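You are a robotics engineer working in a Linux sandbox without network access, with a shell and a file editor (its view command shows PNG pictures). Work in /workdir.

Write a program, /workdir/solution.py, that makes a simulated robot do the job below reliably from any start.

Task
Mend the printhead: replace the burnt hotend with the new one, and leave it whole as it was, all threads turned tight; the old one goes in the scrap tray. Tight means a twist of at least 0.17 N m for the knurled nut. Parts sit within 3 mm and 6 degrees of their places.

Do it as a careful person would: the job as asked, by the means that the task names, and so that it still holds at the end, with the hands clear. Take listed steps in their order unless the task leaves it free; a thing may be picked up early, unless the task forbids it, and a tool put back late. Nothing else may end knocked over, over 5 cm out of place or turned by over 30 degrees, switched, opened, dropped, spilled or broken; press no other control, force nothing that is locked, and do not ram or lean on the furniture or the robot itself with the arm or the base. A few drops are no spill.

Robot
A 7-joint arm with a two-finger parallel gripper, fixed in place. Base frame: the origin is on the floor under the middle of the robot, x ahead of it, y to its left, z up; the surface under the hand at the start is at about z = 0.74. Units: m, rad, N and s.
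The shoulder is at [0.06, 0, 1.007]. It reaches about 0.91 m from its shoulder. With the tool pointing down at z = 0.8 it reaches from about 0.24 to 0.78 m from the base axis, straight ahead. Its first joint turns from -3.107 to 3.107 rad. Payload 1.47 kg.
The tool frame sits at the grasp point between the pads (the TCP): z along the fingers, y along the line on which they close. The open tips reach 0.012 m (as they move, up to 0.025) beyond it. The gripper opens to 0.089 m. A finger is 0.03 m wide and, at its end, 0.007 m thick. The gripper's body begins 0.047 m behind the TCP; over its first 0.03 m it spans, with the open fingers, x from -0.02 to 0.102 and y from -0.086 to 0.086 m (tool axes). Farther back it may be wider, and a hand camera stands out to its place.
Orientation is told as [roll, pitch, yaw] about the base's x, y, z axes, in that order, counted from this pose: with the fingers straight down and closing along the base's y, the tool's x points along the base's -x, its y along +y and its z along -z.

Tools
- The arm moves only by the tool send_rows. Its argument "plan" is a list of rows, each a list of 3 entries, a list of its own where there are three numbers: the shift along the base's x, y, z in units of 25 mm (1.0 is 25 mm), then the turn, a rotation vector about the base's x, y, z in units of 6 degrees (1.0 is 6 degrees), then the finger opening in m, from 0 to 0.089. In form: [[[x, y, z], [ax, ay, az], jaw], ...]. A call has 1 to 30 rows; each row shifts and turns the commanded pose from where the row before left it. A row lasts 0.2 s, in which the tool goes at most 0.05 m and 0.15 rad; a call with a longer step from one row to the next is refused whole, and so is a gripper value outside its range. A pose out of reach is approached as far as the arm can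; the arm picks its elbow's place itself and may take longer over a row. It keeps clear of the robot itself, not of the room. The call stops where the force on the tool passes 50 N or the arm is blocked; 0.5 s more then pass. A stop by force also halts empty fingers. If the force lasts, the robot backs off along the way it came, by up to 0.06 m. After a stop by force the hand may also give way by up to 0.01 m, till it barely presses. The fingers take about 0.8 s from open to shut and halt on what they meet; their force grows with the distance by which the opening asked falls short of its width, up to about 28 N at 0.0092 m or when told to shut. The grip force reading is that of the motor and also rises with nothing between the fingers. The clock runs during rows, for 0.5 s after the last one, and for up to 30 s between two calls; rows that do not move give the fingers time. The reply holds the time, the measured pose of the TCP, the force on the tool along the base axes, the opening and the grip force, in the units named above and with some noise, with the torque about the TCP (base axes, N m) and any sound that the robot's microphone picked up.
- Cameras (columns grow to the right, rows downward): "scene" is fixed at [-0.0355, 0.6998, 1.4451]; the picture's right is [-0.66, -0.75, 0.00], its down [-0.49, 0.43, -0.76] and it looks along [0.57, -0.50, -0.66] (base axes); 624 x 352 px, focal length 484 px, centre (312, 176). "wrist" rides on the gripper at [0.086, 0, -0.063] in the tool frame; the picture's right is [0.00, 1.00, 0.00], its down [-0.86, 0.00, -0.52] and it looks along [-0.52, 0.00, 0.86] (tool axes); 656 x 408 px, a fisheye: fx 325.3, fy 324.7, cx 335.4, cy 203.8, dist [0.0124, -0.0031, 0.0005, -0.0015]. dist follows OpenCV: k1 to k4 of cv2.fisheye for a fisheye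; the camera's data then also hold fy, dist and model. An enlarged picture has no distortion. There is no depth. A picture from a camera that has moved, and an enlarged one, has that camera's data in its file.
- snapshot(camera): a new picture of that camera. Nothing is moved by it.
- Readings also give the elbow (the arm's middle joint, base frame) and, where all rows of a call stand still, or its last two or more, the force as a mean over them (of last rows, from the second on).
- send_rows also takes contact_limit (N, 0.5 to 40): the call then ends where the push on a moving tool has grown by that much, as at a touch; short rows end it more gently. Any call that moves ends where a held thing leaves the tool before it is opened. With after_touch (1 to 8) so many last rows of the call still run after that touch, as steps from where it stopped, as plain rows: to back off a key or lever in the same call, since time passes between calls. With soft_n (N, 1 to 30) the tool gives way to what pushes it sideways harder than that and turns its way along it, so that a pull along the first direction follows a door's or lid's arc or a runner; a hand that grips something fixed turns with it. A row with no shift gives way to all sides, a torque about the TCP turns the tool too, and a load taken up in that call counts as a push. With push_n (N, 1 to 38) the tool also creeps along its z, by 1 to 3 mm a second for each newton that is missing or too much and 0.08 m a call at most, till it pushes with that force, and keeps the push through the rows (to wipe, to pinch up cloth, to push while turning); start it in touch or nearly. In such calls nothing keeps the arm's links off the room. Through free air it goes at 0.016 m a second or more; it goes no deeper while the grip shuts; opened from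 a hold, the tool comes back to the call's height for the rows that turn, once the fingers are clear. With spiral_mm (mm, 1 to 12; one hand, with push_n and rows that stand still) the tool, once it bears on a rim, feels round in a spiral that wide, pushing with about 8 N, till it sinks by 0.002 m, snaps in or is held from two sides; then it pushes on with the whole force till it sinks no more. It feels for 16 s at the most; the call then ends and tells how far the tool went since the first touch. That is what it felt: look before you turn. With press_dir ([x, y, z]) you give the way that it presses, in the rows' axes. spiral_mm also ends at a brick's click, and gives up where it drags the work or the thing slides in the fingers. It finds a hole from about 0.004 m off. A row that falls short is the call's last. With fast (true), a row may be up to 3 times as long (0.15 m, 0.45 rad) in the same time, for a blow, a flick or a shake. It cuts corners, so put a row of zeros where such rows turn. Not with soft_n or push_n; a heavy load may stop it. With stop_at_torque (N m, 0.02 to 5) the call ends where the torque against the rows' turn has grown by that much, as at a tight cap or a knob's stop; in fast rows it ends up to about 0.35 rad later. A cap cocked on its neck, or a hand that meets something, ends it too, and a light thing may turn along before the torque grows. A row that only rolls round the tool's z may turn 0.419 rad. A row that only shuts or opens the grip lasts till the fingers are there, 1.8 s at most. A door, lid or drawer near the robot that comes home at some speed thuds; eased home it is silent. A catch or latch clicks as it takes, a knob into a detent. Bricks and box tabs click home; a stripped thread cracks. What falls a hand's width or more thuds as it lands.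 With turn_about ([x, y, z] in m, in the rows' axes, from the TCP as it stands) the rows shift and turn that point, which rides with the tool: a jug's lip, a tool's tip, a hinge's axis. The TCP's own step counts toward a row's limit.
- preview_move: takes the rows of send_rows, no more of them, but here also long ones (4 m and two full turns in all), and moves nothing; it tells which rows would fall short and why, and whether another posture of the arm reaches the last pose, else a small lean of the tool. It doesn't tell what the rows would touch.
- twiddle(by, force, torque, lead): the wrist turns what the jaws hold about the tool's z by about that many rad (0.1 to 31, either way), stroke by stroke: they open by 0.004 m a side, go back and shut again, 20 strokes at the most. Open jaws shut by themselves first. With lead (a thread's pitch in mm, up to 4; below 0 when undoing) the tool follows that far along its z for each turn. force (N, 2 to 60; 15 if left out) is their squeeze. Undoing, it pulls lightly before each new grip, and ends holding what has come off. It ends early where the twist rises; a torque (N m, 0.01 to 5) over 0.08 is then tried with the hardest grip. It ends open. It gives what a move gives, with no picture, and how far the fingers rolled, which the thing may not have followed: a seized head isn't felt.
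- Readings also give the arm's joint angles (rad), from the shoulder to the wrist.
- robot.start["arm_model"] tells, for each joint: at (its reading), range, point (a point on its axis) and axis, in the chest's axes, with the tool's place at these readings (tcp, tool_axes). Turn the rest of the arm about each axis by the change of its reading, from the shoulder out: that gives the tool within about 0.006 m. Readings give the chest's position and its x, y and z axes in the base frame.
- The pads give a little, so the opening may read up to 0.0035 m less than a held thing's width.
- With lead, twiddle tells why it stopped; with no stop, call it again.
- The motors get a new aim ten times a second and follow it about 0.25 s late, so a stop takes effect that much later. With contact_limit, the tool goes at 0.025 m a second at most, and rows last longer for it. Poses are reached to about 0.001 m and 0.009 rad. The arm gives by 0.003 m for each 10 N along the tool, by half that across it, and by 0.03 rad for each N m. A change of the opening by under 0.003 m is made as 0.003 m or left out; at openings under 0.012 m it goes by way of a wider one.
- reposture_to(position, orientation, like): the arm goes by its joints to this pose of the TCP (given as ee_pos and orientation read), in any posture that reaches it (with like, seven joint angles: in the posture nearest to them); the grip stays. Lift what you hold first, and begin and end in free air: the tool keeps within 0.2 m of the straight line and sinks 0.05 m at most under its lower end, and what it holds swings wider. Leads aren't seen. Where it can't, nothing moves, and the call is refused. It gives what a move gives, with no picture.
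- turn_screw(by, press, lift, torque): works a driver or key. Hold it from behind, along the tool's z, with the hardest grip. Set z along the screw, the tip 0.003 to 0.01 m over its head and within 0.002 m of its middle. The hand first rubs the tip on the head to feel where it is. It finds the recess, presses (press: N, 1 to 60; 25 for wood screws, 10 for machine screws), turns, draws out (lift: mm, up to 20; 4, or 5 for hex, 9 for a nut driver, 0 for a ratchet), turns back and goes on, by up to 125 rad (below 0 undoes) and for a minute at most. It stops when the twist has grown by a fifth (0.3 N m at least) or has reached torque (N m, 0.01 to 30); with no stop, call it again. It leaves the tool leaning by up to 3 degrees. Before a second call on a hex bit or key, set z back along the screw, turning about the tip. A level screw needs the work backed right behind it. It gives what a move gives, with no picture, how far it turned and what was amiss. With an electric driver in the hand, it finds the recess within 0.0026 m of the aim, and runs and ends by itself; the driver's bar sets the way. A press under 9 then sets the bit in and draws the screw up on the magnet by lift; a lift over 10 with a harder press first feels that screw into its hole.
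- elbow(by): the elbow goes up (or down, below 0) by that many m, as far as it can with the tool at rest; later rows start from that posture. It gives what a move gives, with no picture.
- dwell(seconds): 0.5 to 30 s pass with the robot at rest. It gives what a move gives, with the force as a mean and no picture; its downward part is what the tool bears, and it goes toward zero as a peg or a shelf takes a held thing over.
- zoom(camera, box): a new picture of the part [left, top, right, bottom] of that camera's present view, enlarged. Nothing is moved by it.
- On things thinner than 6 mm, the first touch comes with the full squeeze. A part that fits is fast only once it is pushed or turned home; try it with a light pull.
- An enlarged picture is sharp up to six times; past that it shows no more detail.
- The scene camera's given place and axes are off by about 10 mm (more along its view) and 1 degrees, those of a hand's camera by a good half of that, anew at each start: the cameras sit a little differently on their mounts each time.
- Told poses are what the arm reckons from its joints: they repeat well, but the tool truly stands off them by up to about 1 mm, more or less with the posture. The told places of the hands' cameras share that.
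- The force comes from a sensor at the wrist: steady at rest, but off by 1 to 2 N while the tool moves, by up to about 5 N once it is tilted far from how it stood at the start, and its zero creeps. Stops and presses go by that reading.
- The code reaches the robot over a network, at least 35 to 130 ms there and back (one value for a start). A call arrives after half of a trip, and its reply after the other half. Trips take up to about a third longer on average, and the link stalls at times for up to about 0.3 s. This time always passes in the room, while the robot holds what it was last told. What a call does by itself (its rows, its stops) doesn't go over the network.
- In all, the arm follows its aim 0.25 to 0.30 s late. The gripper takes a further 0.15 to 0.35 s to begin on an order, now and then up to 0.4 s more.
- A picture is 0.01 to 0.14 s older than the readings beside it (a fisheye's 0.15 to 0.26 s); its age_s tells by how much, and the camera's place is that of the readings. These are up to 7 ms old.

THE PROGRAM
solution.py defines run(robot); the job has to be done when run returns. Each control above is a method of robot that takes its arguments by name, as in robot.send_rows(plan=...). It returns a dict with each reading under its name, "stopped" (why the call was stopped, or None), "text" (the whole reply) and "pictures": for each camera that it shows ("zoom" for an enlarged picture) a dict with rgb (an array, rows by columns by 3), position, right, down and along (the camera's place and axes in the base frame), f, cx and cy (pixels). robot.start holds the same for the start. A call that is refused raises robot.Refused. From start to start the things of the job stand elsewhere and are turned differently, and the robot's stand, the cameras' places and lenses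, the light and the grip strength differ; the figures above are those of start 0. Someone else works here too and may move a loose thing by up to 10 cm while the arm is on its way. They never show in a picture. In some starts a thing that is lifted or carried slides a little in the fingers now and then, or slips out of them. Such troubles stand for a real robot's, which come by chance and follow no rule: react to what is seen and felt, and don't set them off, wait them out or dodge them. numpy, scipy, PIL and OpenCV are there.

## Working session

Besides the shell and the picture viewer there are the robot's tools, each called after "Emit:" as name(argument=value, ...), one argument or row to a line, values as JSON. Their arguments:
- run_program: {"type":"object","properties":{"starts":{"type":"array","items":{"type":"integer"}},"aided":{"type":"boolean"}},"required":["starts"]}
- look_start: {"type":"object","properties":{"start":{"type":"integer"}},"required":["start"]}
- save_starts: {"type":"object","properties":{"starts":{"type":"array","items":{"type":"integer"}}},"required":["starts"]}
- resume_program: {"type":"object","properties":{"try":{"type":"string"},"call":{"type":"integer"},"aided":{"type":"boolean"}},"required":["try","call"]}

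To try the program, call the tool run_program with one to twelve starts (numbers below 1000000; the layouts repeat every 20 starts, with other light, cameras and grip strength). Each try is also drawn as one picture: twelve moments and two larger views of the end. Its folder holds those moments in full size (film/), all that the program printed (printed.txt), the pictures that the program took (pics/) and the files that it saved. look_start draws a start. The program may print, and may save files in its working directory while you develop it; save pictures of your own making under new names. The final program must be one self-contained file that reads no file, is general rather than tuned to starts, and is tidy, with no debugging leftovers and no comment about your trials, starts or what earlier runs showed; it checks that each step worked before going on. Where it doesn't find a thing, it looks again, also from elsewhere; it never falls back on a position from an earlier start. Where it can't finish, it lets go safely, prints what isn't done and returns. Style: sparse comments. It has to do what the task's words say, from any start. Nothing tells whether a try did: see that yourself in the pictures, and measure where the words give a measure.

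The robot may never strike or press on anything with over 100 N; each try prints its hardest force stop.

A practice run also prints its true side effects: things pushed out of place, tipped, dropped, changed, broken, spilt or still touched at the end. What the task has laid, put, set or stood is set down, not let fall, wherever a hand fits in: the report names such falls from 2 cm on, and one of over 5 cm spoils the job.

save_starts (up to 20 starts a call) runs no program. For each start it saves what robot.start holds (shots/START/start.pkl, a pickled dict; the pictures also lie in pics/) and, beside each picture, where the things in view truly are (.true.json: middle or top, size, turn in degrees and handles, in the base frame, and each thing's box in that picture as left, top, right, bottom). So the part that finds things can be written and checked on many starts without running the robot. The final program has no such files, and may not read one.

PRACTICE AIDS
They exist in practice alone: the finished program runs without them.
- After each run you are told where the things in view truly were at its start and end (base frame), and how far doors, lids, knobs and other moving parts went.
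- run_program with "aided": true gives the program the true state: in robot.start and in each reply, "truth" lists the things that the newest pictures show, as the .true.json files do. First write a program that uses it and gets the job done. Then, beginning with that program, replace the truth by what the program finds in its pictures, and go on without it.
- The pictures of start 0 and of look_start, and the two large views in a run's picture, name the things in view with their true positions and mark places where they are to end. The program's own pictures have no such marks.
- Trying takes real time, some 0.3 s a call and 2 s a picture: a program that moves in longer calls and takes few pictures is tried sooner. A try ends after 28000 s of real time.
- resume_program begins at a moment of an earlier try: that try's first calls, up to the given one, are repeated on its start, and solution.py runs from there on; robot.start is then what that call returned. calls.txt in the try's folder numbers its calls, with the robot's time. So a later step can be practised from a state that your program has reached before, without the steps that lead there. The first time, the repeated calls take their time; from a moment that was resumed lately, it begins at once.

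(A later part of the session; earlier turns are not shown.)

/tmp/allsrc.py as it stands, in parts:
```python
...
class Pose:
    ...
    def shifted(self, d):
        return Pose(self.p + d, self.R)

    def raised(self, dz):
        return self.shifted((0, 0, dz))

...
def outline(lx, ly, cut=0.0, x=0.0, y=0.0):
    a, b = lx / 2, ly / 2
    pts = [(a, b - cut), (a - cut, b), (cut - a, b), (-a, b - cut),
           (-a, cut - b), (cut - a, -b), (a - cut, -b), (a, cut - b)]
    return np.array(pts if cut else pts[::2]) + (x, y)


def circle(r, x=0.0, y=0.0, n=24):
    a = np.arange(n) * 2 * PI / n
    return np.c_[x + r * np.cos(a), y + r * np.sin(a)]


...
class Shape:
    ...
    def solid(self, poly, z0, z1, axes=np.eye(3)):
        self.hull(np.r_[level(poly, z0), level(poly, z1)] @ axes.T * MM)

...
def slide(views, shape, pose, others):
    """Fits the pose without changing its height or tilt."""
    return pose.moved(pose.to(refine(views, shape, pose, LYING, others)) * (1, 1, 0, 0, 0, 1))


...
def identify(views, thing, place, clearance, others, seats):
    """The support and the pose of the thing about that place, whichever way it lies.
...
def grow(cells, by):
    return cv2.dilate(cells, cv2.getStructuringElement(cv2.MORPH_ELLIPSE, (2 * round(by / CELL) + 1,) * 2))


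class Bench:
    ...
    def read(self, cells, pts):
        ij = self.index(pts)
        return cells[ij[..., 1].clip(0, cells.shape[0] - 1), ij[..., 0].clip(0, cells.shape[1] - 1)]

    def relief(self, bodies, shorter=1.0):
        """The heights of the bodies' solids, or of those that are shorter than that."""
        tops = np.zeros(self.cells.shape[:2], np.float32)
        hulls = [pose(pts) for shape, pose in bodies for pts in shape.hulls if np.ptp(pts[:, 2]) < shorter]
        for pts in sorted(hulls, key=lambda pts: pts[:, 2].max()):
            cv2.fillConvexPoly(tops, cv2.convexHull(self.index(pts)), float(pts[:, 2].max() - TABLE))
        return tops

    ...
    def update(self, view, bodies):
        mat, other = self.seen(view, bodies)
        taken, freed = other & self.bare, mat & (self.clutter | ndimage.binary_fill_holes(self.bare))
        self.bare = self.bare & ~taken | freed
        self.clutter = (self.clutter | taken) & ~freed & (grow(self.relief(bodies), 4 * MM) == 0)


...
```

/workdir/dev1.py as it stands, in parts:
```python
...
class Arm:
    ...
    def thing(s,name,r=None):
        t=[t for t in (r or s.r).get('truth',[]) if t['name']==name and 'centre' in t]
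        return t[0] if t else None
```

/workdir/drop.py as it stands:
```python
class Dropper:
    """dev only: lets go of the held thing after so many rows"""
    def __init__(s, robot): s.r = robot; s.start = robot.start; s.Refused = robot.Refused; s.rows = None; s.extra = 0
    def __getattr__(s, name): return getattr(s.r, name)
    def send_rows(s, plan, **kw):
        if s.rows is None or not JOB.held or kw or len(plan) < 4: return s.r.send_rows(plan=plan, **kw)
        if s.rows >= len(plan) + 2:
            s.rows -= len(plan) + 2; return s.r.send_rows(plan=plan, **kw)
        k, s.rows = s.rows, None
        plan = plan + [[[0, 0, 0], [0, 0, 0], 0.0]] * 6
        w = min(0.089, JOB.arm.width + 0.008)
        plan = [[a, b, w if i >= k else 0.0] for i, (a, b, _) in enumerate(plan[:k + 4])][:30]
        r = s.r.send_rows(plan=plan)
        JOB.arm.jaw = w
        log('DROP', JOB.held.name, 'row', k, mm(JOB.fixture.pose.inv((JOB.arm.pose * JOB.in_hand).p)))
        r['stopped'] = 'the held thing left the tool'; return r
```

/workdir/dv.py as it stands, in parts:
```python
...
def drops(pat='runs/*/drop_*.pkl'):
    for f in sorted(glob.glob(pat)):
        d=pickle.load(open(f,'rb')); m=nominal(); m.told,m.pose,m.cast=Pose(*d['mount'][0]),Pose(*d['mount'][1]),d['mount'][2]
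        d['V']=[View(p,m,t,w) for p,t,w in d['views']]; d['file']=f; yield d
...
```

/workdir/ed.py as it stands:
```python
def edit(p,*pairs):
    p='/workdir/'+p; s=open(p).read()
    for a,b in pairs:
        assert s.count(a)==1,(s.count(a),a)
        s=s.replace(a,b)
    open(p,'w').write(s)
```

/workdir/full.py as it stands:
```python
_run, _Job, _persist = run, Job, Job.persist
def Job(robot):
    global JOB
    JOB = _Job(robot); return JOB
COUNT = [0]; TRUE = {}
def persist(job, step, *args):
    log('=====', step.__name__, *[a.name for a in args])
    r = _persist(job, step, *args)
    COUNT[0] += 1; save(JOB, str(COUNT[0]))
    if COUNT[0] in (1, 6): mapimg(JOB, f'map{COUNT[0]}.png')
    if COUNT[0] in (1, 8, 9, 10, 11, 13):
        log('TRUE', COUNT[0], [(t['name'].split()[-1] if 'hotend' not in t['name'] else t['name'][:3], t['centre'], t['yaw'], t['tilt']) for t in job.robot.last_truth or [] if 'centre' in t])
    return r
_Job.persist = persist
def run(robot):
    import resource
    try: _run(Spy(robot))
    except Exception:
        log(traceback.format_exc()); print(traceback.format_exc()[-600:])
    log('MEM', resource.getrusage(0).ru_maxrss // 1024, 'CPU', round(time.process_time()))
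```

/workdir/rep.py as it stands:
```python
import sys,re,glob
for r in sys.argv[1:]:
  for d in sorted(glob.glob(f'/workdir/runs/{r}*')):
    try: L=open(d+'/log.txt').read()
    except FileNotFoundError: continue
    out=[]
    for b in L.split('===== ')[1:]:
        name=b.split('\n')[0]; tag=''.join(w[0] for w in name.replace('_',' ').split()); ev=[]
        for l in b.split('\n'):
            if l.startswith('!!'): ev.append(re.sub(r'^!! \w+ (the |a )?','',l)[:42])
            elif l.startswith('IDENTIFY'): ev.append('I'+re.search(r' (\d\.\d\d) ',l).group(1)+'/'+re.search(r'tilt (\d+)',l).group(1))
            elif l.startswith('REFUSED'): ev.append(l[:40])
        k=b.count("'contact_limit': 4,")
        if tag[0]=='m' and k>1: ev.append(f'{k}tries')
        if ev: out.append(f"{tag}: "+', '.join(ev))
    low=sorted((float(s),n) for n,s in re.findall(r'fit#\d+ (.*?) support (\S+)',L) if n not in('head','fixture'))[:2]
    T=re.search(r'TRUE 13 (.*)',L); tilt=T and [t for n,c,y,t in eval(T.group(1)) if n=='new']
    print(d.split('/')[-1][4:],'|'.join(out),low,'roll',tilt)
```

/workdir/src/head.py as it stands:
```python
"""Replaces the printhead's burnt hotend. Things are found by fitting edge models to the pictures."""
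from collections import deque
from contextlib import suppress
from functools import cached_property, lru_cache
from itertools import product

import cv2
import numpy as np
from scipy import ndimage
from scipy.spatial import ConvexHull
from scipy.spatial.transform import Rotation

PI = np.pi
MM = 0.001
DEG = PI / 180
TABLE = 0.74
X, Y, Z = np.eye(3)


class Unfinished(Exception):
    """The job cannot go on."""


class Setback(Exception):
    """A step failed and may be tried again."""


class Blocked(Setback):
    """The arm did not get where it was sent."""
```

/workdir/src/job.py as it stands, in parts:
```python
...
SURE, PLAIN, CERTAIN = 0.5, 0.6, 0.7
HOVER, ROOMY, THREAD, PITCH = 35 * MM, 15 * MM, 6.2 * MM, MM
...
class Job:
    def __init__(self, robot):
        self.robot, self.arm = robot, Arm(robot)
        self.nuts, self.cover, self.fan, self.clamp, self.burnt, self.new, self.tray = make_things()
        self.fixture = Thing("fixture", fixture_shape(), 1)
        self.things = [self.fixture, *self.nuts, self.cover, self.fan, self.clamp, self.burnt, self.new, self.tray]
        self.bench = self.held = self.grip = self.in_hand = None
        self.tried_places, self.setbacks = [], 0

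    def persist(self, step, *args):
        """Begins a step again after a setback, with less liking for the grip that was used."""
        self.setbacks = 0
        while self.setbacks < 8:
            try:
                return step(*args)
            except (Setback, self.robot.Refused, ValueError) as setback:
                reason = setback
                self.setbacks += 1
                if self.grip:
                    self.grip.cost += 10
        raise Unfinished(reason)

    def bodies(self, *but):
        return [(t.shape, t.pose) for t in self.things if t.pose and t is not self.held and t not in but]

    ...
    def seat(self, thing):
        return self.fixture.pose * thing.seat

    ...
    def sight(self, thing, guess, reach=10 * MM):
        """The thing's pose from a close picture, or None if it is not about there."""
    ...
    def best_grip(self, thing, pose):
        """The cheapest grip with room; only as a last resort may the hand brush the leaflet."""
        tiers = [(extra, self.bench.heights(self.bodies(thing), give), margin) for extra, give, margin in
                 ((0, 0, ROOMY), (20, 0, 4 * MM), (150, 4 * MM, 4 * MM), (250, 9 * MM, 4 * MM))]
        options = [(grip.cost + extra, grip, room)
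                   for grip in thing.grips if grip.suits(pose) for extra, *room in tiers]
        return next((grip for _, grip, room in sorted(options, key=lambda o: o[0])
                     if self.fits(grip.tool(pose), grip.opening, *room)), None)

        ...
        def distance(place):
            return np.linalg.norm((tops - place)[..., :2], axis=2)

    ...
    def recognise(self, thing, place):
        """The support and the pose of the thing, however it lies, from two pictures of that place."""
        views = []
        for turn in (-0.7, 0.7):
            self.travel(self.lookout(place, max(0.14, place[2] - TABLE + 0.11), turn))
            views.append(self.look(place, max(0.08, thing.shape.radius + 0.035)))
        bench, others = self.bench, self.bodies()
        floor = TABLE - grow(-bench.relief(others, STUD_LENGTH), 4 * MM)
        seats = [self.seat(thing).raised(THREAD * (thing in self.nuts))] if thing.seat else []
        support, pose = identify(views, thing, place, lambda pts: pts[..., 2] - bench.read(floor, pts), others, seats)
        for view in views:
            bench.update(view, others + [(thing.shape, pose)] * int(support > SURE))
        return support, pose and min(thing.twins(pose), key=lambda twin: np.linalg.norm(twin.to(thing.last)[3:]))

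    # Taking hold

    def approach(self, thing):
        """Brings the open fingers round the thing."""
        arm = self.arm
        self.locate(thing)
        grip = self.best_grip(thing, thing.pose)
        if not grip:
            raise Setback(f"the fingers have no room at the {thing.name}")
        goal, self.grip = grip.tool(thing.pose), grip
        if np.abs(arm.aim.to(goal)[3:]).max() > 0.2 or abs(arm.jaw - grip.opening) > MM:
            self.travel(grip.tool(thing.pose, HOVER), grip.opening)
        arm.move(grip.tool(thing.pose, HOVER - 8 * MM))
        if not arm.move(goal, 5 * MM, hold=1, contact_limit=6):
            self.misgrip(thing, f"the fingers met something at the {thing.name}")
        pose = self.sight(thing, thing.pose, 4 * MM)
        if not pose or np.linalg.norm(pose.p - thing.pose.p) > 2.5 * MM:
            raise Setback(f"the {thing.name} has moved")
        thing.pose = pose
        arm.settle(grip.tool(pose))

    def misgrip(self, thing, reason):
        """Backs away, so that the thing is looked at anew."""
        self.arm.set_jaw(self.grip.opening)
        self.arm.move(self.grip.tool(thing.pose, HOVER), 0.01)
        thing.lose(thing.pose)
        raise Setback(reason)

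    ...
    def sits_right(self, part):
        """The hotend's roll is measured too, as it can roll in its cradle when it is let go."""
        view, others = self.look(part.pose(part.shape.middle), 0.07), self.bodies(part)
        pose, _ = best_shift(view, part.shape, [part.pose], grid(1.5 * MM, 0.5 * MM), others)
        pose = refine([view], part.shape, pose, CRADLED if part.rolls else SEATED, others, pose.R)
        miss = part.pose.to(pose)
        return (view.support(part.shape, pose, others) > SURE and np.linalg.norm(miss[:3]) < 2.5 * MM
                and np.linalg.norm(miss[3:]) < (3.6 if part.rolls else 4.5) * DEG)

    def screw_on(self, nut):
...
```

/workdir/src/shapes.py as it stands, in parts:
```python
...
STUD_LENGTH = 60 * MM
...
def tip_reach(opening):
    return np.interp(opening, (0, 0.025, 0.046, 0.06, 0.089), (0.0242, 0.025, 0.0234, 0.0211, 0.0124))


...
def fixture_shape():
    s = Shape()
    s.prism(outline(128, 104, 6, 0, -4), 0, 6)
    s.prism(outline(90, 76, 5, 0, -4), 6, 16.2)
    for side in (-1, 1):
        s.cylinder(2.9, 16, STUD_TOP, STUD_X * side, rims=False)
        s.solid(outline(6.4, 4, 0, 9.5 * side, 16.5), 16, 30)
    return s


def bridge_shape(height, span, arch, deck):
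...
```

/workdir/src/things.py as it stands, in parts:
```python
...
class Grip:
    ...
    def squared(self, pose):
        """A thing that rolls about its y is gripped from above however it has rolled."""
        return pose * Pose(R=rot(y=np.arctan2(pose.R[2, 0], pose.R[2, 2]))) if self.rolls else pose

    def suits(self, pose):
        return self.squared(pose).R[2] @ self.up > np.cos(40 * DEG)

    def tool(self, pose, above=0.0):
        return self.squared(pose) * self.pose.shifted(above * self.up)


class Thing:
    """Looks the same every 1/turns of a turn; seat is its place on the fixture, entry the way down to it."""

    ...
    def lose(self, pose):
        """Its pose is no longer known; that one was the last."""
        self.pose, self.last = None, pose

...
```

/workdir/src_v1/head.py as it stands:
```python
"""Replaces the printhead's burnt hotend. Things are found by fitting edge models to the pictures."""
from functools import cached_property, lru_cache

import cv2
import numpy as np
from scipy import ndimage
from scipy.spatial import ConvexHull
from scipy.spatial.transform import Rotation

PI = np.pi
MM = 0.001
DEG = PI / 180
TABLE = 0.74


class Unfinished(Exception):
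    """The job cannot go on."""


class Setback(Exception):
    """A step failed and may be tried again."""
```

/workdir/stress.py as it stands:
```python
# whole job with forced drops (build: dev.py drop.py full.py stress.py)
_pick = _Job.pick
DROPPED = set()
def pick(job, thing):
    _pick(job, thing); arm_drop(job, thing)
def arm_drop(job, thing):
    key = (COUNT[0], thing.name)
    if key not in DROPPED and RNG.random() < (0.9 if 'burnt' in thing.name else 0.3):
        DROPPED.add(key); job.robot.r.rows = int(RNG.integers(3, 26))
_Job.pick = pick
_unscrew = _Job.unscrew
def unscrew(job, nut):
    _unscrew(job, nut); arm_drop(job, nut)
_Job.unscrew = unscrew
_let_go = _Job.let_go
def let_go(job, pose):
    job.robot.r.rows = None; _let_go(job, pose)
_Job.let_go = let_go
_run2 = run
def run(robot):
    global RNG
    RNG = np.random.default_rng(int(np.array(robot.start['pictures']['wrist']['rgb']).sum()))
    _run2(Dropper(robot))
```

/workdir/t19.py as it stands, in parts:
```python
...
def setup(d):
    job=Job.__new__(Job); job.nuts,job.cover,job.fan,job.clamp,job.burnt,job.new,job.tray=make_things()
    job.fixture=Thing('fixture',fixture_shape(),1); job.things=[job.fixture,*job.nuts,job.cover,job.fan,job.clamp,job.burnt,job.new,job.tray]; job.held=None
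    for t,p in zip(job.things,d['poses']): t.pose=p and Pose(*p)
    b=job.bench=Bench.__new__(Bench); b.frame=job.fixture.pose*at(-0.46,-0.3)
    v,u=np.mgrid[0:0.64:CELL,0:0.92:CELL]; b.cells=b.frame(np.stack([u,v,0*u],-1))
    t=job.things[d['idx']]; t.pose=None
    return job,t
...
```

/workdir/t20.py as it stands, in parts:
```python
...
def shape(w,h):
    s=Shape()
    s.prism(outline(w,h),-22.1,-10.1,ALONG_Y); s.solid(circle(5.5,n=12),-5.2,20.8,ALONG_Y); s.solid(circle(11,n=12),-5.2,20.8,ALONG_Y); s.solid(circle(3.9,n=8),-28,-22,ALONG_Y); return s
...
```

View /tmp/fit.png

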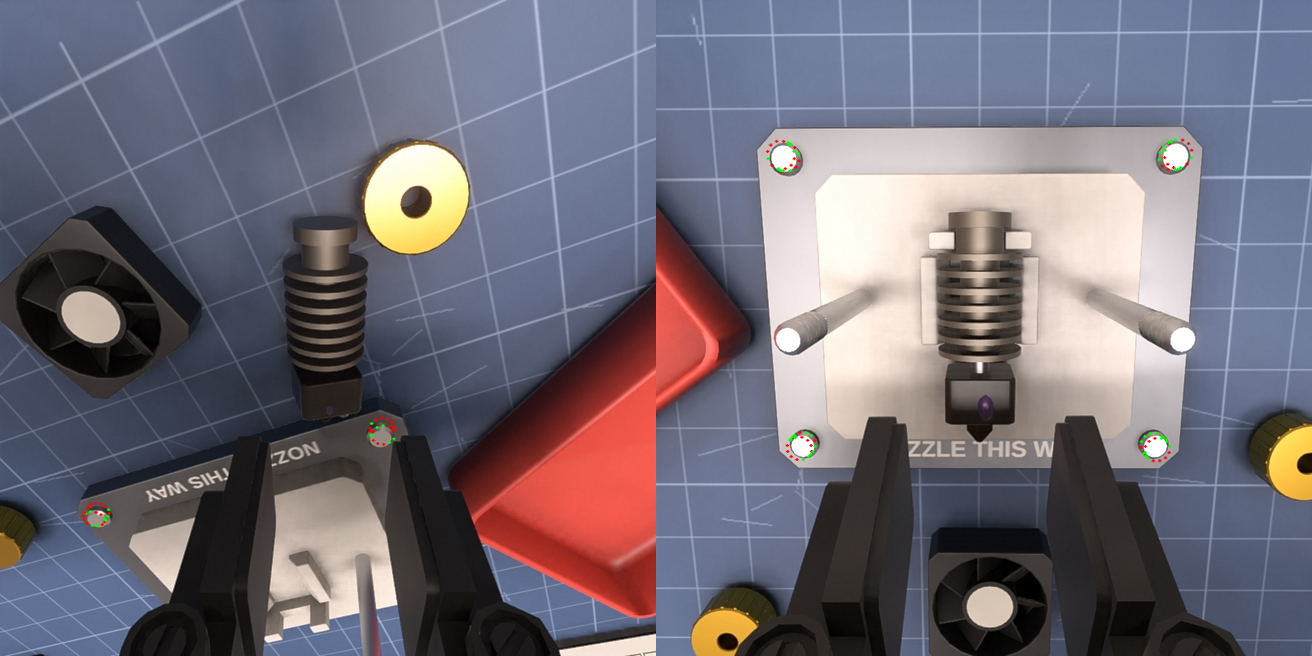

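```bash
cd /workdir; python3 - <<'E'
from ed import edit
edit('src/shapes.py',
("""        s.solid(outline(6.4, 4, 0, 9.5 * side, 16.5), 16, 30)
""","""        s.solid(outline(6.4, 4, 0, 9.5 * side, 16.5), 16, 30)
        for y in (-47.5, 39.5):
            s.solid(circle(4, 55.5 * side, y, 8), 6, 9)
"""))
edit('src/things.py',
("""        return self.squared(pose) * self.pose.shifted(above * self.up)
""","""        return self.squared(pose) * self.pose.shifted(above * self.up)

    def tips(self, pose):
        return self.tool(pose)([(0, side * self.opening / 2, tip_reach(self.opening)) for side in (-1, 1)])
"""))
edit('src/job.py',
("""        self.tried_places, self.setbacks = [], 0
""","""        self.tried_places, self.bumps, self.setbacks = [], [], 0
"""),
("""        self.setbacks = 0
        while""","""        self.bumps, self.setbacks = [], 0
        while"""),
("""        options = [(grip.cost + extra, grip, room)
                   for grip in thing.grips if grip.suits(pose) for extra, *room in tiers]
""","""        costs = {grip: grip.cost + 45 * sum(cdist(grip.tips(pose), tips).min() < 8 * MM for tips in self.bumps)
                 for grip in thing.grips if grip.suits(pose)}
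        options = [(cost + extra, grip, room) for grip, cost in costs.items() for extra, *room in tiers]
"""),
("""        \"\"\"Backs away, so that the thing is looked at anew.\"\"\"
""","""        \"\"\"Backs away, so that the thing is looked at anew, and notes where the fingers were sent.\"\"\"
        self.bumps.append(self.grip.tips(thing.pose))
"""),
("""        pose = self.sight(thing, thing.pose, 4 * MM)
        if not pose or""","""        pose = self.sight(thing, thing.pose, 4 * MM)
        if pose and goal.R[2, 0] < -0.3:
            # A camera this low cannot tell the distance.
            pose = thing.pose
        if not pose or"""),
("""        bench, others = self.bench, self.bodies()
        floor = TABLE - grow(-bench.relief(others, STUD_LENGTH), 4 * MM)
        seats = [self.seat(thing).raised(THREAD * (thing in self.nuts))] if thing.seat else []
        support, pose = identify(views, thing, place, lambda pts: pts[..., 2] - bench.read(floor, pts), others, seats)
        for view in views:
            bench.update(view, others + [(thing.shape, pose)] * int(support > SURE))
""","""        seats = [self.seat(thing).raised(THREAD * (thing in self.nuts))] if thing.seat else []

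        def among(others):
            floor = TABLE - grow(-self.bench.relief(others, STUD_LENGTH), 4 * MM)
            return identify(views, thing, place, lambda pts: pts[..., 2] - self.bench.read(floor, pts), others, seats)

        support, pose = among(self.bodies())
        # A loose neighbour that does not show is either covered or has been knocked away.
        missing = [t for t in self.things if t.pose and t is not self.held and np.linalg.norm(t.pose.p - place) < 0.07
                   and np.linalg.norm((t.pose.p - self.fixture.pose.p)[:2]) > 0.05
                   and max(view.support(t.shape, t.pose, self.bodies(t)) for view in views) < SURE]
        if missing and support < CERTAIN:
            without = among(self.bodies(*missing))
            if without[0] > CERTAIN:
                support, pose = without
                for neighbour in missing:
                    neighbour.lose(neighbour.pose)
        for view in views:
            self.bench.update(view, self.bodies() + [(thing.shape, pose)] * int(support > SURE))
"""),
("""                and np.linalg.norm(miss[3:]) < (3.6 if part.rolls else 4.5) * DEG)""",
"""                and np.linalg.norm(miss[3:]) < (3.6 if part.rolls else 4.5) * DEG
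                and (part.rolls or pose.tilt < 1.8 * DEG))"""))
edit('src/head.py',("from scipy.spatial.transform","from scipy.spatial.distance import cdist\nfrom scipy.spatial.transform"))
E
cat > t31.py <<'E'
from t19 import *
for f in sys.argv[1:]:
    d=next(drops(f)); job,t=setup(d); V=d['V'][1:]; place=np.array(d['last'])
    job.travel=lambda *a:None; it=iter(V); job.look=lambda *a:next(it); job.lookout=lambda *a:None; job.bench.update=lambda *a:None; t.last=job.fixture.pose
    print([(x.name,[round(v.support(x.shape,x.pose,job.bodies(x)),2) for v in V]) for x in job.things if x.pose and np.linalg.norm(x.pose.p-place)<.09])
    s,p=job.recognise(t,place); print(round(s,2),p and ((p(t.shape.middle)-d['truth']['centre'])*1e3).round(1),p and p.tilt/DEG,[x.name for x in job.things if not x.pose])
E
python3 build.py; head -5 vt.py; python3 t31.py runs/047_start110/drop_04.pkl runs/047_start110/drop_05.pkl runs/047_start116/drop_01.pkl
```

```text
import pickle,sys,os,json,glob,time
MODS=['head','geometry','shapes','vision','things','bench','arm','job']
src=''.join(open(f'/workdir/src/{n}.py').read()+'\n\n' for n in MODS if os.path.exists(f'/workdir/src/{n}.py'))
open('/tmp/allsrc.py','w').write(src)
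exec(compile(src,'/tmp/allsrc.py','exec'))
[('left nut', [np.float64(0.29), np.float64(0.6)]), ('fan', [np.float64(0.29), np.float64(0.23)]), ('new hotend', [np.float64(0.17), np.float64(0.21)])]
0.92 [-0.2 -0.  -1.1] 174.24932997756497 ['clamp', 'new hotend']
[('new hotend', [np.float64(0.2), np.float64(0.19)])]
0.96 [-0.1 -0.  -1.1] 174.31270261903143 ['clamp', 'new hotend']
[('right nut', [np.float64(0.41), np.float64(0.49)])]
0.97 [ 0.5 -0.4 -0.8] 179.91550766499904 ['fan cover']
```

```bash
cd /workdir; python3 - <<'E'
from ed import edit
edit('src/job.py',
("""        # A loose neighbour that does not show is either covered or has been knocked away.
        missing = [t for t in self.things if t.pose and t is not self.held and np.linalg.norm(t.pose.p - place) < 0.07
                   and np.linalg.norm((t.pose.p - self.fixture.pose.p)[:2]) > 0.05
                   and max(view.support(t.shape, t.pose, self.bodies(t)) for view in views) < SURE]
        if missing and support < CERTAIN:
            without""","""        missing = self.missing(views, place) if support < CERTAIN else []
        if missing:
            without"""),
("""    # Taking hold
""","""    def missing(self, views, place):
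        \"\"\"The loose things about that place that do not show, being either covered or knocked away.\"\"\"
        def shows(thing):
            others = self.bodies(thing)
            pose = slide(views, thing.shape, thing.pose, others)
            return max(view.support(thing.shape, pose, others) for view in views) > SURE

        return [t for t in self.things if t.pose and t is not self.held and np.linalg.norm(t.pose.p - place) < 0.07
                and np.linalg.norm((t.pose.p - self.fixture.pose.p)[:2]) > 0.05 and not shows(t)]

    # Taking hold
"""))
E
sed -i 's/    print(\[(x.name.*/    print([x.name for x in job.missing(V,place)])/' t31.py; python3 t31.py runs/047_start110/drop_04.pkl runs/047_start116/drop_01.pkl;  python3 build.py dev.py drop.py full.py stress.py
```

```text
['new hotend']
0.92 [-0.2 -0.  -1.1] 174.24932997756497 ['clamp', 'new hotend']
['right nut']
0.97 [ 0.5 -0.4 -0.8] 179.91550766499904 ['fan cover']
```

Emit:
run_program(
  starts=[1008,110,116,117,118,119,120,121],
  aided=true,
)

```text
start 1008: the program ran to its end; ended at 1966 s after 884 calls; force stops 0; side effects: ph burnt on the floor; picture: runs/048_start1008/film.png
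truly, at the start (base frame, m): new hotend middle [0.464, 0.051, 0.751], turned 70.0 degrees; purple clamp middle [0.465, 0.27, 0.774], turned -90.0 degrees; black fan middle [0.465, 0.27, 0.793], turned -90.0 degrees; grey fan cover middle [0.465, 0.27, 0.798], turned -90.0 degrees; knurled nut middle [0.465, 0.303, 0.813], turned -90.0 degrees; knurled nut middle [0.465, 0.237, 0.813], turned -90.0 degrees; burnt hotend middle [0.458, 0.27, 0.769], turned -90.0 degrees; scrap tray top [0.457, 0.416, 0.744], turned -55.0 degrees
truly, at the end (base frame, m): new hotend middle [0.464, 0.051, 0.751], turned 70.0 degrees; purple clamp middle [0.358, 0.515, 0.756], turned -90.0 degrees; black fan middle [0.36, 0.267, 0.747], turned 1.0 degrees; grey fan cover middle [0.365, 0.089, 0.748], turned -90.0 degrees; knurled nut middle [0.35, 0.354, 0.747], turned -129.0 degrees; knurled nut middle [0.412, 0.17, 0.747], turned -131.0 degrees; scrap tray top [0.457, 0.416, 0.744], turned -55.0 degrees; scrap tray middle [0.457, 0.416, 0.753], turned -55.0 degrees; leaflet middle [0.682, 0.301, 0.873], turned -92.0 degrees
Stopped: the burnt hotend was not found. Not done: put the burnt hotend in the scrap tray; fit the new hotend; fit the clamp; fit the fan; fit the fan cover; screw the right nut on tight; screw the left nut on tight.

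start 110: the program ran to its end; ended at 1244 s after 820 calls; force stops 0; side effects: none; picture: runs/048_start110/film.png
truly, at the start (base frame, m): new hotend middle [0.347, 0.421, 0.751], turned -160.0 degrees; purple clamp middle [0.244, 0.484, 0.774], turned -45.0 degrees; black fan middle [0.244, 0.484, 0.793], turned -45.0 degrees; grey fan cover middle [0.244, 0.484, 0.798], turned -45.0 degrees; knurled nut middle [0.221, 0.508, 0.813], turned -45.0 degrees; knurled nut middle [0.267, 0.461, 0.813], turned -45.0 degrees; burnt hotend middle [0.239, 0.479, 0.769], turned -45.0 degrees; scrap tray top [0.104, 0.541, 0.744], turned -13.0 degrees; scrap tray middle [0.104, 0.541, 0.753], turned -13.0 degrees; orange filament spool middle [-0.18, 0.81, 0.816], turned -40.0 degrees
truly, at the end (base frame, m): new hotend middle [0.239, 0.48, 0.769], turned -44.0 degrees; purple clamp middle [0.244, 0.484, 0.774], turned -45.0 degrees; black fan middle [0.243, 0.484, 0.793], turned -45.0 degrees; grey fan cover middle [0.244, 0.485, 0.798], turned 135.0 degrees; knurled nut middle [0.221, 0.508, 0.813], turned -94.0 degrees; knurled nut middle [0.267, 0.461, 0.813], turned -84.0 degrees; burnt hotend middle [0.123, 0.504, 0.755], turned -88.0 degrees; scrap tray top [0.104, 0.541, 0.744], turned -14.0 degrees; scrap tray middle [0.104, 0.541, 0.753], turned -14.0 degrees; leaflet middle [0.466, 0.558, 0.873], turned -52.0 degrees
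The hotend is replaced and both nuts are tight.

start 116: the program ran to its end; ended at 1024 s after 688 calls; force stops 0; side effects: none; picture: runs/048_start116/film.png
truly, at the start (base frame, m): new hotend middle [0.158, 0.462, 0.751], turned -91.0 degrees; purple clamp middle [0.244, 0.555, 0.774], turned -45.0 degrees; black fan middle [0.244, 0.555, 0.793], turned -45.0 degrees; grey fan cover middle [0.244, 0.555, 0.798], turned -45.0 degrees; knurled nut middle [0.221, 0.578, 0.813], turned -45.0 degrees; knurled nut middle [0.267, 0.532, 0.813], turned -45.0 degrees; burnt hotend middle [0.239, 0.55, 0.769], turned -45.0 degrees; scrap tray top [0.108, 0.644, 0.744], turned -73.0 degrees; scrap tray middle [0.108, 0.644, 0.753], turned -73.0 degrees
truly, at the end (base frame, m): new hotend middle [0.239, 0.55, 0.769], turned -46.0 degrees; purple clamp middle [0.245, 0.555, 0.774], turned -45.0 degrees; black fan middle [0.245, 0.556, 0.793], turned -45.0 degrees; grey fan cover middle [0.244, 0.556, 0.798], turned -45.0 degrees; knurled nut middle [0.221, 0.578, 0.813], turned -100.0 degrees; knurled nut middle [0.267, 0.532, 0.813], turned -91.0 degrees; burnt hotend middle [0.113, 0.645, 0.755], turned 2.0 degrees; scrap tray top [0.108, 0.644, 0.744], turned -73.0 degrees; leaflet middle [0.382, 0.719, 0.873], turned -45.0 degrees; scrap tray middle [0.108, 0.644, 0.753], turned -73.0 degrees
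The hotend is replaced and both nuts are tight.

start 117: the program ran to its end; ended at 1350 s after 858 calls; force stops 0; side effects: none; picture: runs/048_start117/film.png
truly, at the start (base frame, m): new hotend middle [0.397, 0.086, 0.751], turned -123.0 degrees; purple clamp middle [0.515, 0.12, 0.774], turned -90.0 degrees; black fan middle [0.515, 0.12, 0.793], turned -90.0 degrees; grey fan cover middle [0.515, 0.12, 0.798], turned -90.0 degrees; knurled nut middle [0.515, 0.153, 0.813], turned -90.0 degrees; knurled nut middle [0.515, 0.087, 0.813], turned -90.0 degrees; burnt hotend middle [0.508, 0.12, 0.769], turned -90.0 degrees; scrap tray top [0.582, 0.378, 0.744], turned -103.0 degrees; leaflet middle [0.701, 0.0, 0.873], turned -78.0 degrees; scrap tray middle [0.582, 0.378, 0.753], turned -103.0 degrees
truly, at the end (base frame, m): new hotend middle [0.508, 0.12, 0.769], turned -90.0 degrees; purple clamp middle [0.515, 0.12, 0.774], turned -90.0 degrees; black fan middle [0.515, 0.12, 0.793], turned 0.0 degrees; grey fan cover middle [0.515, 0.12, 0.798], turned -90.0 degrees; knurled nut middle [0.515, 0.153, 0.813], turned -134.0 degrees; knurled nut middle [0.515, 0.087, 0.813], turned -128.0 degrees; burnt hotend middle [0.583, 0.384, 0.755], turned -163.0 degrees; scrap tray top [0.582, 0.378, 0.744], turned -103.0 degrees; leaflet middle [0.706, -0.002, 0.873], turned -79.0 degrees; scrap tray middle [0.582, 0.378, 0.753], turned -103.0 degrees
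The hotend is replaced and both nuts are tight.

start 118: the program ran to its end; ended at 1133 s after 774 calls; force stops 0; side effects: none; picture: runs/048_start118/film.png
truly, at the start (base frame, m): new hotend middle [0.623, 0.131, 0.751], turned -78.0 degrees; purple clamp middle [0.597, 0.272, 0.774], turned -45.0 degrees; grey fan cover middle [0.597, 0.272, 0.798], turned -45.0 degrees; knurled nut middle [0.574, 0.296, 0.813], turned -45.0 degrees; knurled nut middle [0.621, 0.249, 0.813], turned -45.0 degrees; burnt hotend middle [0.592, 0.267, 0.769], turned -45.0 degrees; scrap tray top [0.393, 0.401, 0.744], turned -48.0 degrees; scrap tray middle [0.393, 0.401, 0.753], turned -48.0 degrees; orange filament spool middle [0.173, 0.598, 0.816], turned -40.0 degrees
truly, at the end (base frame, m): new hotend middle [0.591, 0.267, 0.769], turned -45.0 degrees; purple clamp middle [0.597, 0.273, 0.774], turned -45.0 degrees; black fan middle [0.597, 0.273, 0.793], turned -45.0 degrees; grey fan cover middle [0.597, 0.273, 0.798], turned -45.0 degrees; knurled nut middle [0.574, 0.296, 0.813], turned -60.0 degrees; knurled nut middle [0.621, 0.249, 0.813], turned -53.0 degrees; burnt hotend middle [0.395, 0.403, 0.755], turned 27.0 degrees; scrap tray top [0.393, 0.401, 0.744], turned -48.0 degrees; leaflet middle [0.754, 0.44, 0.873], turned -44.0 degrees; scrap tray middle [0.393, 0.401, 0.753], turned -48.0 degrees
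The hotend is replaced and both nuts are tight.

start 119: the program ran to its end; ended at 1737 s after 1083 calls; force stops 0; side effects: ph burnt was dropped, not set down; picture: runs/048_start119/film.png
truly, at the start (base frame, m): new hotend middle [0.723, -0.216, 0.751], turned 95.0 degrees; purple clamp middle [0.665, 0.02, 0.774], turned -90.0 degrees; black fan middle [0.665, 0.02, 0.793], turned -90.0 degrees; grey fan cover middle [0.665, 0.02, 0.798], turned -90.0 degrees; knurled nut middle [0.665, 0.053, 0.813], turned -90.0 degrees; knurled nut middle [0.665, -0.013, 0.813], turned -90.0 degrees; burnt hotend middle [0.658, 0.02, 0.769], turned -90.0 degrees; scrap tray top [0.702, 0.256, 0.744], turned -74.0 degrees
truly, at the end (base frame, m): new hotend middle [0.658, 0.02, 0.769], turned -90.0 degrees; purple clamp middle [0.665, 0.019, 0.774], turned -90.0 degrees; black fan middle [0.665, 0.019, 0.793], turned 0.0 degrees; grey fan cover middle [0.665, 0.019, 0.798], turned -90.0 degrees; knurled nut middle [0.665, 0.053, 0.813], turned -112.0 degrees; knurled nut middle [0.665, -0.013, 0.813], turned -16.0 degrees; burnt hotend middle [0.707, 0.279, 0.755], turned 167.0 degrees; scrap tray top [0.737, 0.271, 0.744], turned 16.0 degrees; leaflet middle [0.882, 0.016, 0.873], turned -89.0 degrees; scrap tray middle [0.737, 0.271, 0.753], turned 16.0 degrees
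The hotend is replaced and both nuts are tight.

start 120: the program ran to its end; ended at 674 s after 434 calls; force stops 0; side effects: none; picture: runs/048_start120/film.png
truly, at the start (base frame, m): new hotend middle [0.482, 0.379, 0.751], turned 98.0 degrees; purple clamp middle [0.465, 0.27, 0.774], turned -90.0 degrees; grey fan cover middle [0.465, 0.27, 0.798], turned -90.0 degrees; knurled nut middle [0.465, 0.303, 0.813], turned -90.0 degrees; knurled nut middle [0.465, 0.237, 0.813], turned -90.0 degrees; burnt hotend middle [0.458, 0.27, 0.769], turned -90.0 degrees; scrap tray top [0.453, 0.48, 0.744], turned -84.0 degrees
truly, at the end (base frame, m): new hotend middle [0.488, 0.404, 0.751], turned -105.0 degrees; purple clamp middle [0.461, 0.026, 0.756], turned -90.0 degrees; black fan middle [0.429, 0.115, 0.747], turned -90.0 degrees; grey fan cover middle [0.356, 0.37, 0.748], turned -90.0 degrees; knurled nut middle [0.404, 0.17, 0.747], turned -134.0 degrees; knurled nut middle [0.517, 0.17, 0.747], turned -128.0 degrees; burnt hotend middle [0.45, 0.481, 0.755], turned -69.0 degrees; scrap tray top [0.453, 0.482, 0.744], turned -83.0 degrees; scrap tray middle [0.453, 0.482, 0.753], turned -83.0 degrees; leaflet middle [0.691, 0.235, 0.873], turned -88.0 degrees
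Stopped: the fingers have no room at the new hotend. Not done: fit the new hotend; fit the clamp; fit the fan; fit the fan cover; screw the right nut on tight; screw the left nut on tight.

start 121: the program ran to its end; ended at 1195 s after 765 calls; force stops 0; side effects: none; picture: runs/048_start121/film.png
truly, at the start (base frame, m): new hotend middle [0.426, 0.347, 0.751], turned -118.0 degrees; purple clamp middle [0.315, 0.484, 0.774], turned -45.0 degrees; black fan middle [0.315, 0.484, 0.793], turned -45.0 degrees; grey fan cover middle [0.315, 0.484, 0.798], turned -45.0 degrees; knurled nut middle [0.291, 0.508, 0.813], turned -45.0 degrees; knurled nut middle [0.338, 0.461, 0.813], turned -45.0 degrees; burnt hotend middle [0.309, 0.479, 0.769], turned -45.0 degrees; scrap tray top [0.201, 0.624, 0.744], turned -18.0 degrees; scrap tray middle [0.201, 0.624, 0.753], turned -18.0 degrees
truly, at the end (base frame, m): new hotend middle [0.309, 0.48, 0.769], turned -45.0 degrees; purple clamp middle [0.315, 0.484, 0.774], turned 135.0 degrees; black fan middle [0.315, 0.484, 0.793], turned -45.0 degrees; grey fan cover middle [0.315, 0.485, 0.798], turned -45.0 degrees; knurled nut middle [0.291, 0.508, 0.813], turned -96.0 degrees; knurled nut middle [0.338, 0.461, 0.813], turned -85.0 degrees; burnt hotend middle [0.202, 0.624, 0.755], turned 162.0 degrees; scrap tray top [0.201, 0.624, 0.744], turned -18.0 degrees; scrap tray middle [0.201, 0.624, 0.753], turned -18.0 degrees; leaflet middle [0.471, 0.66, 0.873], turned -46.0 degrees
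The hotend is replaced and both nuts are tight.
```

```bash
cd /workdir; python3 rep.py 048 | cut -c1-420 | grep -v start1008; for s in 1008 119 120; do echo == $s; grep -E "^DROP|^IDENTIFY" runs/048_start$s/log.txt | cut -c1-150 | head -7; done; python3 - <<'E'
import cv2,numpy as np
ims=[]
for s in (119,120):
    im=cv2.imread(f'runs/048_start{s}/film.png')[600:,640:]; ims.append(im)
cv2.imwrite('/tmp/m.png',np.hstack(ims[:2]))
E
```

```text
start110 torn: right nut slipped out of the fingers, I0.87/1, right nut slipped out of the fingers, I0.87/0|tofc: fan cover slipped out of the fingers, I0.94/169|toc: clamp slipped out of the fingers, I0.93/0|dbh: burnt hotend slipped out of the fingers, I0.91/8|mc: 3tries|mfc: fan cover slipped out of the fingers, I0.97/0, 2tries|soln: I0.92/2 [(0.33, 'left nut'), (0.74, 'left nut')] roll [0]
start116 mnh: I0.94/17|mfc: 2tries [(0.25, 'new hotend'), (0.76, 'right nut (held)')] roll [88]
start117 tof: fan slipped out of the fingers, I0.94/0|toc: clamp slipped out of the fingers, I0.94/0|dbh: burnt hotend slipped out of the fingers, I0.90/16, fingers met something at the burnt hotend, I0.85/0, fingers met something at the burnt hotend, I0.88/8|mnh: new hotend slipped out of the fingers, I0.92/17, new hotend slipped out of the fingers, I0.91/6, 2tries|mc: 3tries|mfc: 2tries [(0.76, 'left nut'), (0.79, 
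start118 mnh: 3tries|mc: 3tries|soln: left nut slipped out of the fingers, I0.90/1 [(0.82, 'left nut'), (0.85, 'right nut (held)')] roll [4]
start119 torn: right nut slipped out of the fingers, I0.59/85, I0.51/177, I0.52/74, I0.52/74, I0.63/113, I0.58/172, I0.00/0, I0.00/0, I0.00/0, I0.35/90, I0.45/64, I0.66/107, I0.00/0|toln: left nut slipped out of the fingers, I0.79/0|tof: fan slipped out of the fingers, I0.95/14|toc: clamp slipped out of the fingers, I0.94/0|dbh: burnt hotend slipped out of the fingers, I0.00/0, I0.00/0, I0.00/0, I0.00/0, I0.00/0, I0.
start120 toc: clamp slipped out of the fingers, I0.97/0, clamp slipped out of the fingers, I0.95/0|dbh: burnt hotend slipped out of the fingers, I0.66/0, I0.65/0, I0.88/43|mnh: I0.80/0, fingers have no room at the new hotend, fingers have no room at the new hotend, fingers have no room at the new hotend, fingers have no room at the new hotend, fingers have no room at the new hotend, fingers have no room at the new ho
start121 dbh: burnt hotend slipped out of the fingers, I0.85/0|mc: clamp slipped out of the fingers, I0.86/90, 3tries [(0.76, 'burnt hotend'), (0.79, 'left nut (held)')] roll [2]
== 1008
DROP clamp row 16 [0.2, -0.1, 85.0]
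IDENTIFY clamp 0.96 fx [-244.3, -82.9, -0.8] yaw -172.1 tilt 0.0 truth ([-243.7, -82.3, 16.0], 0) err 0.8 23s
DROP burnt hotend row 6 [0.3, -7.1, 36.3]
IDENTIFY burnt hotend 0.00 fx [-0.0, -8.0, 24.2] yaw 90.2 tilt 0.0 truth ([193.0, -4.5, -729.0], 15) err 753.2 5s
IDENTIFY burnt hotend 0.00 fx [172.0, 52.0, 8.0] yaw 90.2 tilt 0.0 truth ([193.0, -4.5, -729.0], 15) err 737.0 12s
IDENTIFY burnt hotend 0.00 fx [172.0, 52.0, 8.0] yaw 90.2 tilt 0.0 truth ([193.0, -4.5, -729.0], 15) err 737.0 6s
IDENTIFY burnt hotend 0.00 fx [-10.0, 26.0, 24.2] yaw 90.2 tilt 0.0 truth ([193.0, -4.5, -729.0], 15) err 753.2 7s
== 119
DROP right nut row 3 [34.1, -0.4, 85.2]
IDENTIFY right nut 0.59 fx [-22.4, 38.6, 28.9] yaw 71.5 tilt 85.0 truth ([-33.3, 0.3, 73.0], 0) err 43.5 4s
IDENTIFY right nut 0.51 fx [-34.2, 0.6, 94.3] yaw -129.3 tilt 177.6 truth ([-33.3, 0.3, 73.0], 0) err 14.5 4s
IDENTIFY right nut 0.52 fx [151.8, 54.0, 12.1] yaw 179.3 tilt 74.4 truth ([-11.3, 3.1, 77.0], 53) err 169.2 4s
IDENTIFY right nut 0.52 fx [151.8, 54.0, 12.1] yaw 179.3 tilt 74.4 truth ([-11.3, 3.1, 77.0], 53) err 169.2 4s
IDENTIFY right nut 0.63 fx [-6.9, 1.8, 82.2] yaw 7.7 tilt 113.7 truth ([-11.3, 3.1, 77.0], 53) err 2.4 4s
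IDENTIFY right nut 0.58 fx [-9.8, 4.3, 81.8] yaw -84.2 tilt 172.1 truth ([-11.3, 3.1, 77.0], 53) err 1.9 4s
== 120
IDENTIFY clamp 0.97 fx [-0.2, 0.1, 17.3] yaw -179.3 tilt 0.2 truth ([0.5, 0.2, 34.0], 0) err 0.7 16s
DROP clamp row 12 [-0.5, -0.3, 87.3]
IDENTIFY clamp 0.95 fx [172.5, -6.5, -0.8] yaw 147.8 tilt 0.5 truth ([173.5, -7.0, 16.0], 0) err 0.8 23s
DROP burnt hotend row 2 [0.5, -8.7, 97.8]
IDENTIFY burnt hotend 0.66 fx [-134.6, 23.3, 11.0] yaw 165.3 tilt 0.0 truth ([-115.4, 105.3, 11.0], 45) err 82.1 9s
IDENTIFY burnt hotend 0.65 fx [-134.6, 23.3, 11.0] yaw 165.3 tilt 0.0 truth ([-115.4, 105.3, 11.0], 45) err 82.1 12s
IDENTIFY burnt hotend 0.88 fx [-116.4, 105.4, 11.2] yaw 124.8 tilt 43.7 truth ([-115.4, 105.3, 11.0], 45) err 1.1 8s
```

View /tmp/m.png

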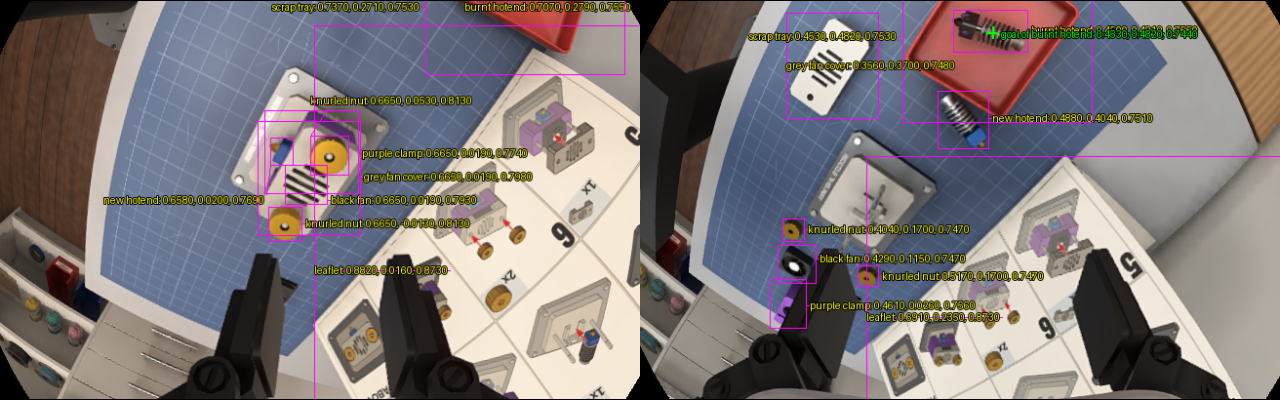

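```bash
cd /workdir; for s in 118 121; do echo == $s; awk '/===== screw_on right/,/===== screw_on left/' runs/048_start$s/log.txt | grep -E "stop_at_torque|fit#" | tail -6 | sed -E "s/\[0\.[0-9]+,[-0-9.]+,[0-9.]+\]//; s/'d'[^}]*//" | cut -c1-215; done; python3 rep.py 048_start119 | cut -c330-900; grep -A1 -E "TRUE 1[13]" runs/048_start118/log.txt | grep TRUE | cut -c1-420
```

```text
== 118
  581  {'stop_at_torque': 0.16999999999999998, 'n': 7, } t838.5  [-0.014,0.0,-2.663] [-0.6,-0.5,3.2] 0.025 27.6 0.03 j3,7 0.054 -0.051 
  587  {'stop_at_torque': 0.17, 'n': 7, } t847.1  [-0.005,0.002,-2.667] [-0.5,-0.4,3.0] 0.025 27.7 0.02 j3,7 0.035 -0.049 
  593  {'stop_at_torque': 0.16, 'n': 21, } t858.7  [-0.009,-0.002,-2.669] [-0.4,-0.1,3.0] 0.0246 28.0 0.04 j3,7 0.021 -0.056 
  599  {'stop_at_torque': 0.15000000000000002, 'n': 21, } t870.0  [-0.007,0.007,-2.152] [0.7,-0.2,0.9] 0.0246 27.7 -0.1 j3,7 0.136 -0.522 ['stopped in row 17: the torque grew by the amount asked; the commanded pose 
  604  {'stop_at_torque': 0.27, 'n': 24, } t878.9  [0.002,0.005,-0.421] [0.1,-2.0,1.3] 0.025 27.6 -0.11 j3,7 0.463 -2.107 ['stopped in row 7: the torque grew by the amount asked; the commanded pose is now the measur
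    fit#606 right nut support 0.95 [620.8, 249.4, 806.5] yaw -44.4 tilt 0.0 fx [33.3, -0.3, 66.5] yaw 0.0 tilt 0.0
== 121
  605  {'stop_at_torque': 0.14, 'n': 21, } t943.4  [-0.002,0.0,-2.1] [-0.5,0.4,2.3] 0.0248 27.8 0.02 j3,7 0.372 0.12 
  612  {'stop_at_torque': 0.16, 'n': 21, } t956.1  [-0.003,0.0,-2.107] [0.4,5.1,1.2] 0.0248 27.8 0.01 j3,7 0.353 0.117 
  620  {'stop_at_torque': 0.13, 'n': 21, } t970.4  [-0.002,-0.005,-2.101] [-0.4,-0.1,2.2] 0.0244 27.7 0.01 j3,7 0.36 0.119 
  625  {'stop_at_torque': 0.19, 'n': 21, } t981.2  [-0.002,0.0,-1.592] [-0.6,1.8,0.2] 0.0244 28.1 -0.08 j3,7 0.45 -0.356 ['stopped in row 18: the torque grew by the amount asked; the commanded pose is now the measur
  631  {'stop_at_torque': 0.22000000000000003, 'n': 24, } t990.0  [0.0,0.003,0.175] [0.0,2.5,-0.2] 0.0248 28.1 -0.12 j3,7 0.766 -1.981 ['stopped in row 5: the torque grew by the amount asked; the commanded pose is n
    fit#633 right nut support 0.83 [337.7, 461.4, 805.6] yaw -45.1 tilt 0.0 fx [33.0, 0.7, 65.6] yaw 0.0 tilt 0.0
: burnt hotend slipped out of the fingers, I0.00/0, I0.00/0, I0.00/0, I0.00/0, I0.00/0, I0.86/2, burnt hotend was not gripped well, I0.88/1, burnt hotend slipped out of the fingers, I0.73/0, I0.93/12|mnh: I0.91/0, 2tries|mf: fan slipped out of the fingers, I0.95/0|mfc: 2tries|sorn: I0.90/180 [(0.39, 'new hotend'), (0.39, 'scrap tray')] roll [2]
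TRUE 11 [('new', [0.591, 0.267, 0.769], -45.0, 4), ('clamp', [0.597, 0.273, 0.774], -45.0, 0), ('fan', [0.597, 0.273, 0.793], -45.0, 0), ('cover', [0.597, 0.273, 0.798], -45.0, 0), ('nut', [0.705, 0.24, 0.747], -36.0, 0), ('nut', [0.523, 0.351, 0.747], -34.0, 0), ('bur', [0.395, 0.403, 0.755], 27.0, 19), ('leaflet', [0.754, 0.44, 0.873], -44.0, 0), ('tray', [0.393, 0.401, 0.753], -48.0, 0)]
TRUE 13 [('new', [0.591, 0.267, 0.769], -45.0, 4), ('clamp', [0.597, 0.273, 0.774], -45.0, 0), ('fan', [0.597, 0.273, 0.793], -45.0, 0), ('cover', [0.597, 0.273, 0.798], -45.0, 0), ('nut', [0.574, 0.296, 0.813], -60.0, 0), ('nut', [0.621, 0.249, 0.813], -53.0, 0), ('bur', [0.395, 0.403, 0.755], 27.0, 19), ('leaflet', [0.754, 0.44, 0.873], -44.0, 0), ('tray', [0.393, 0.401, 0.753], -48.0, 0)]
```

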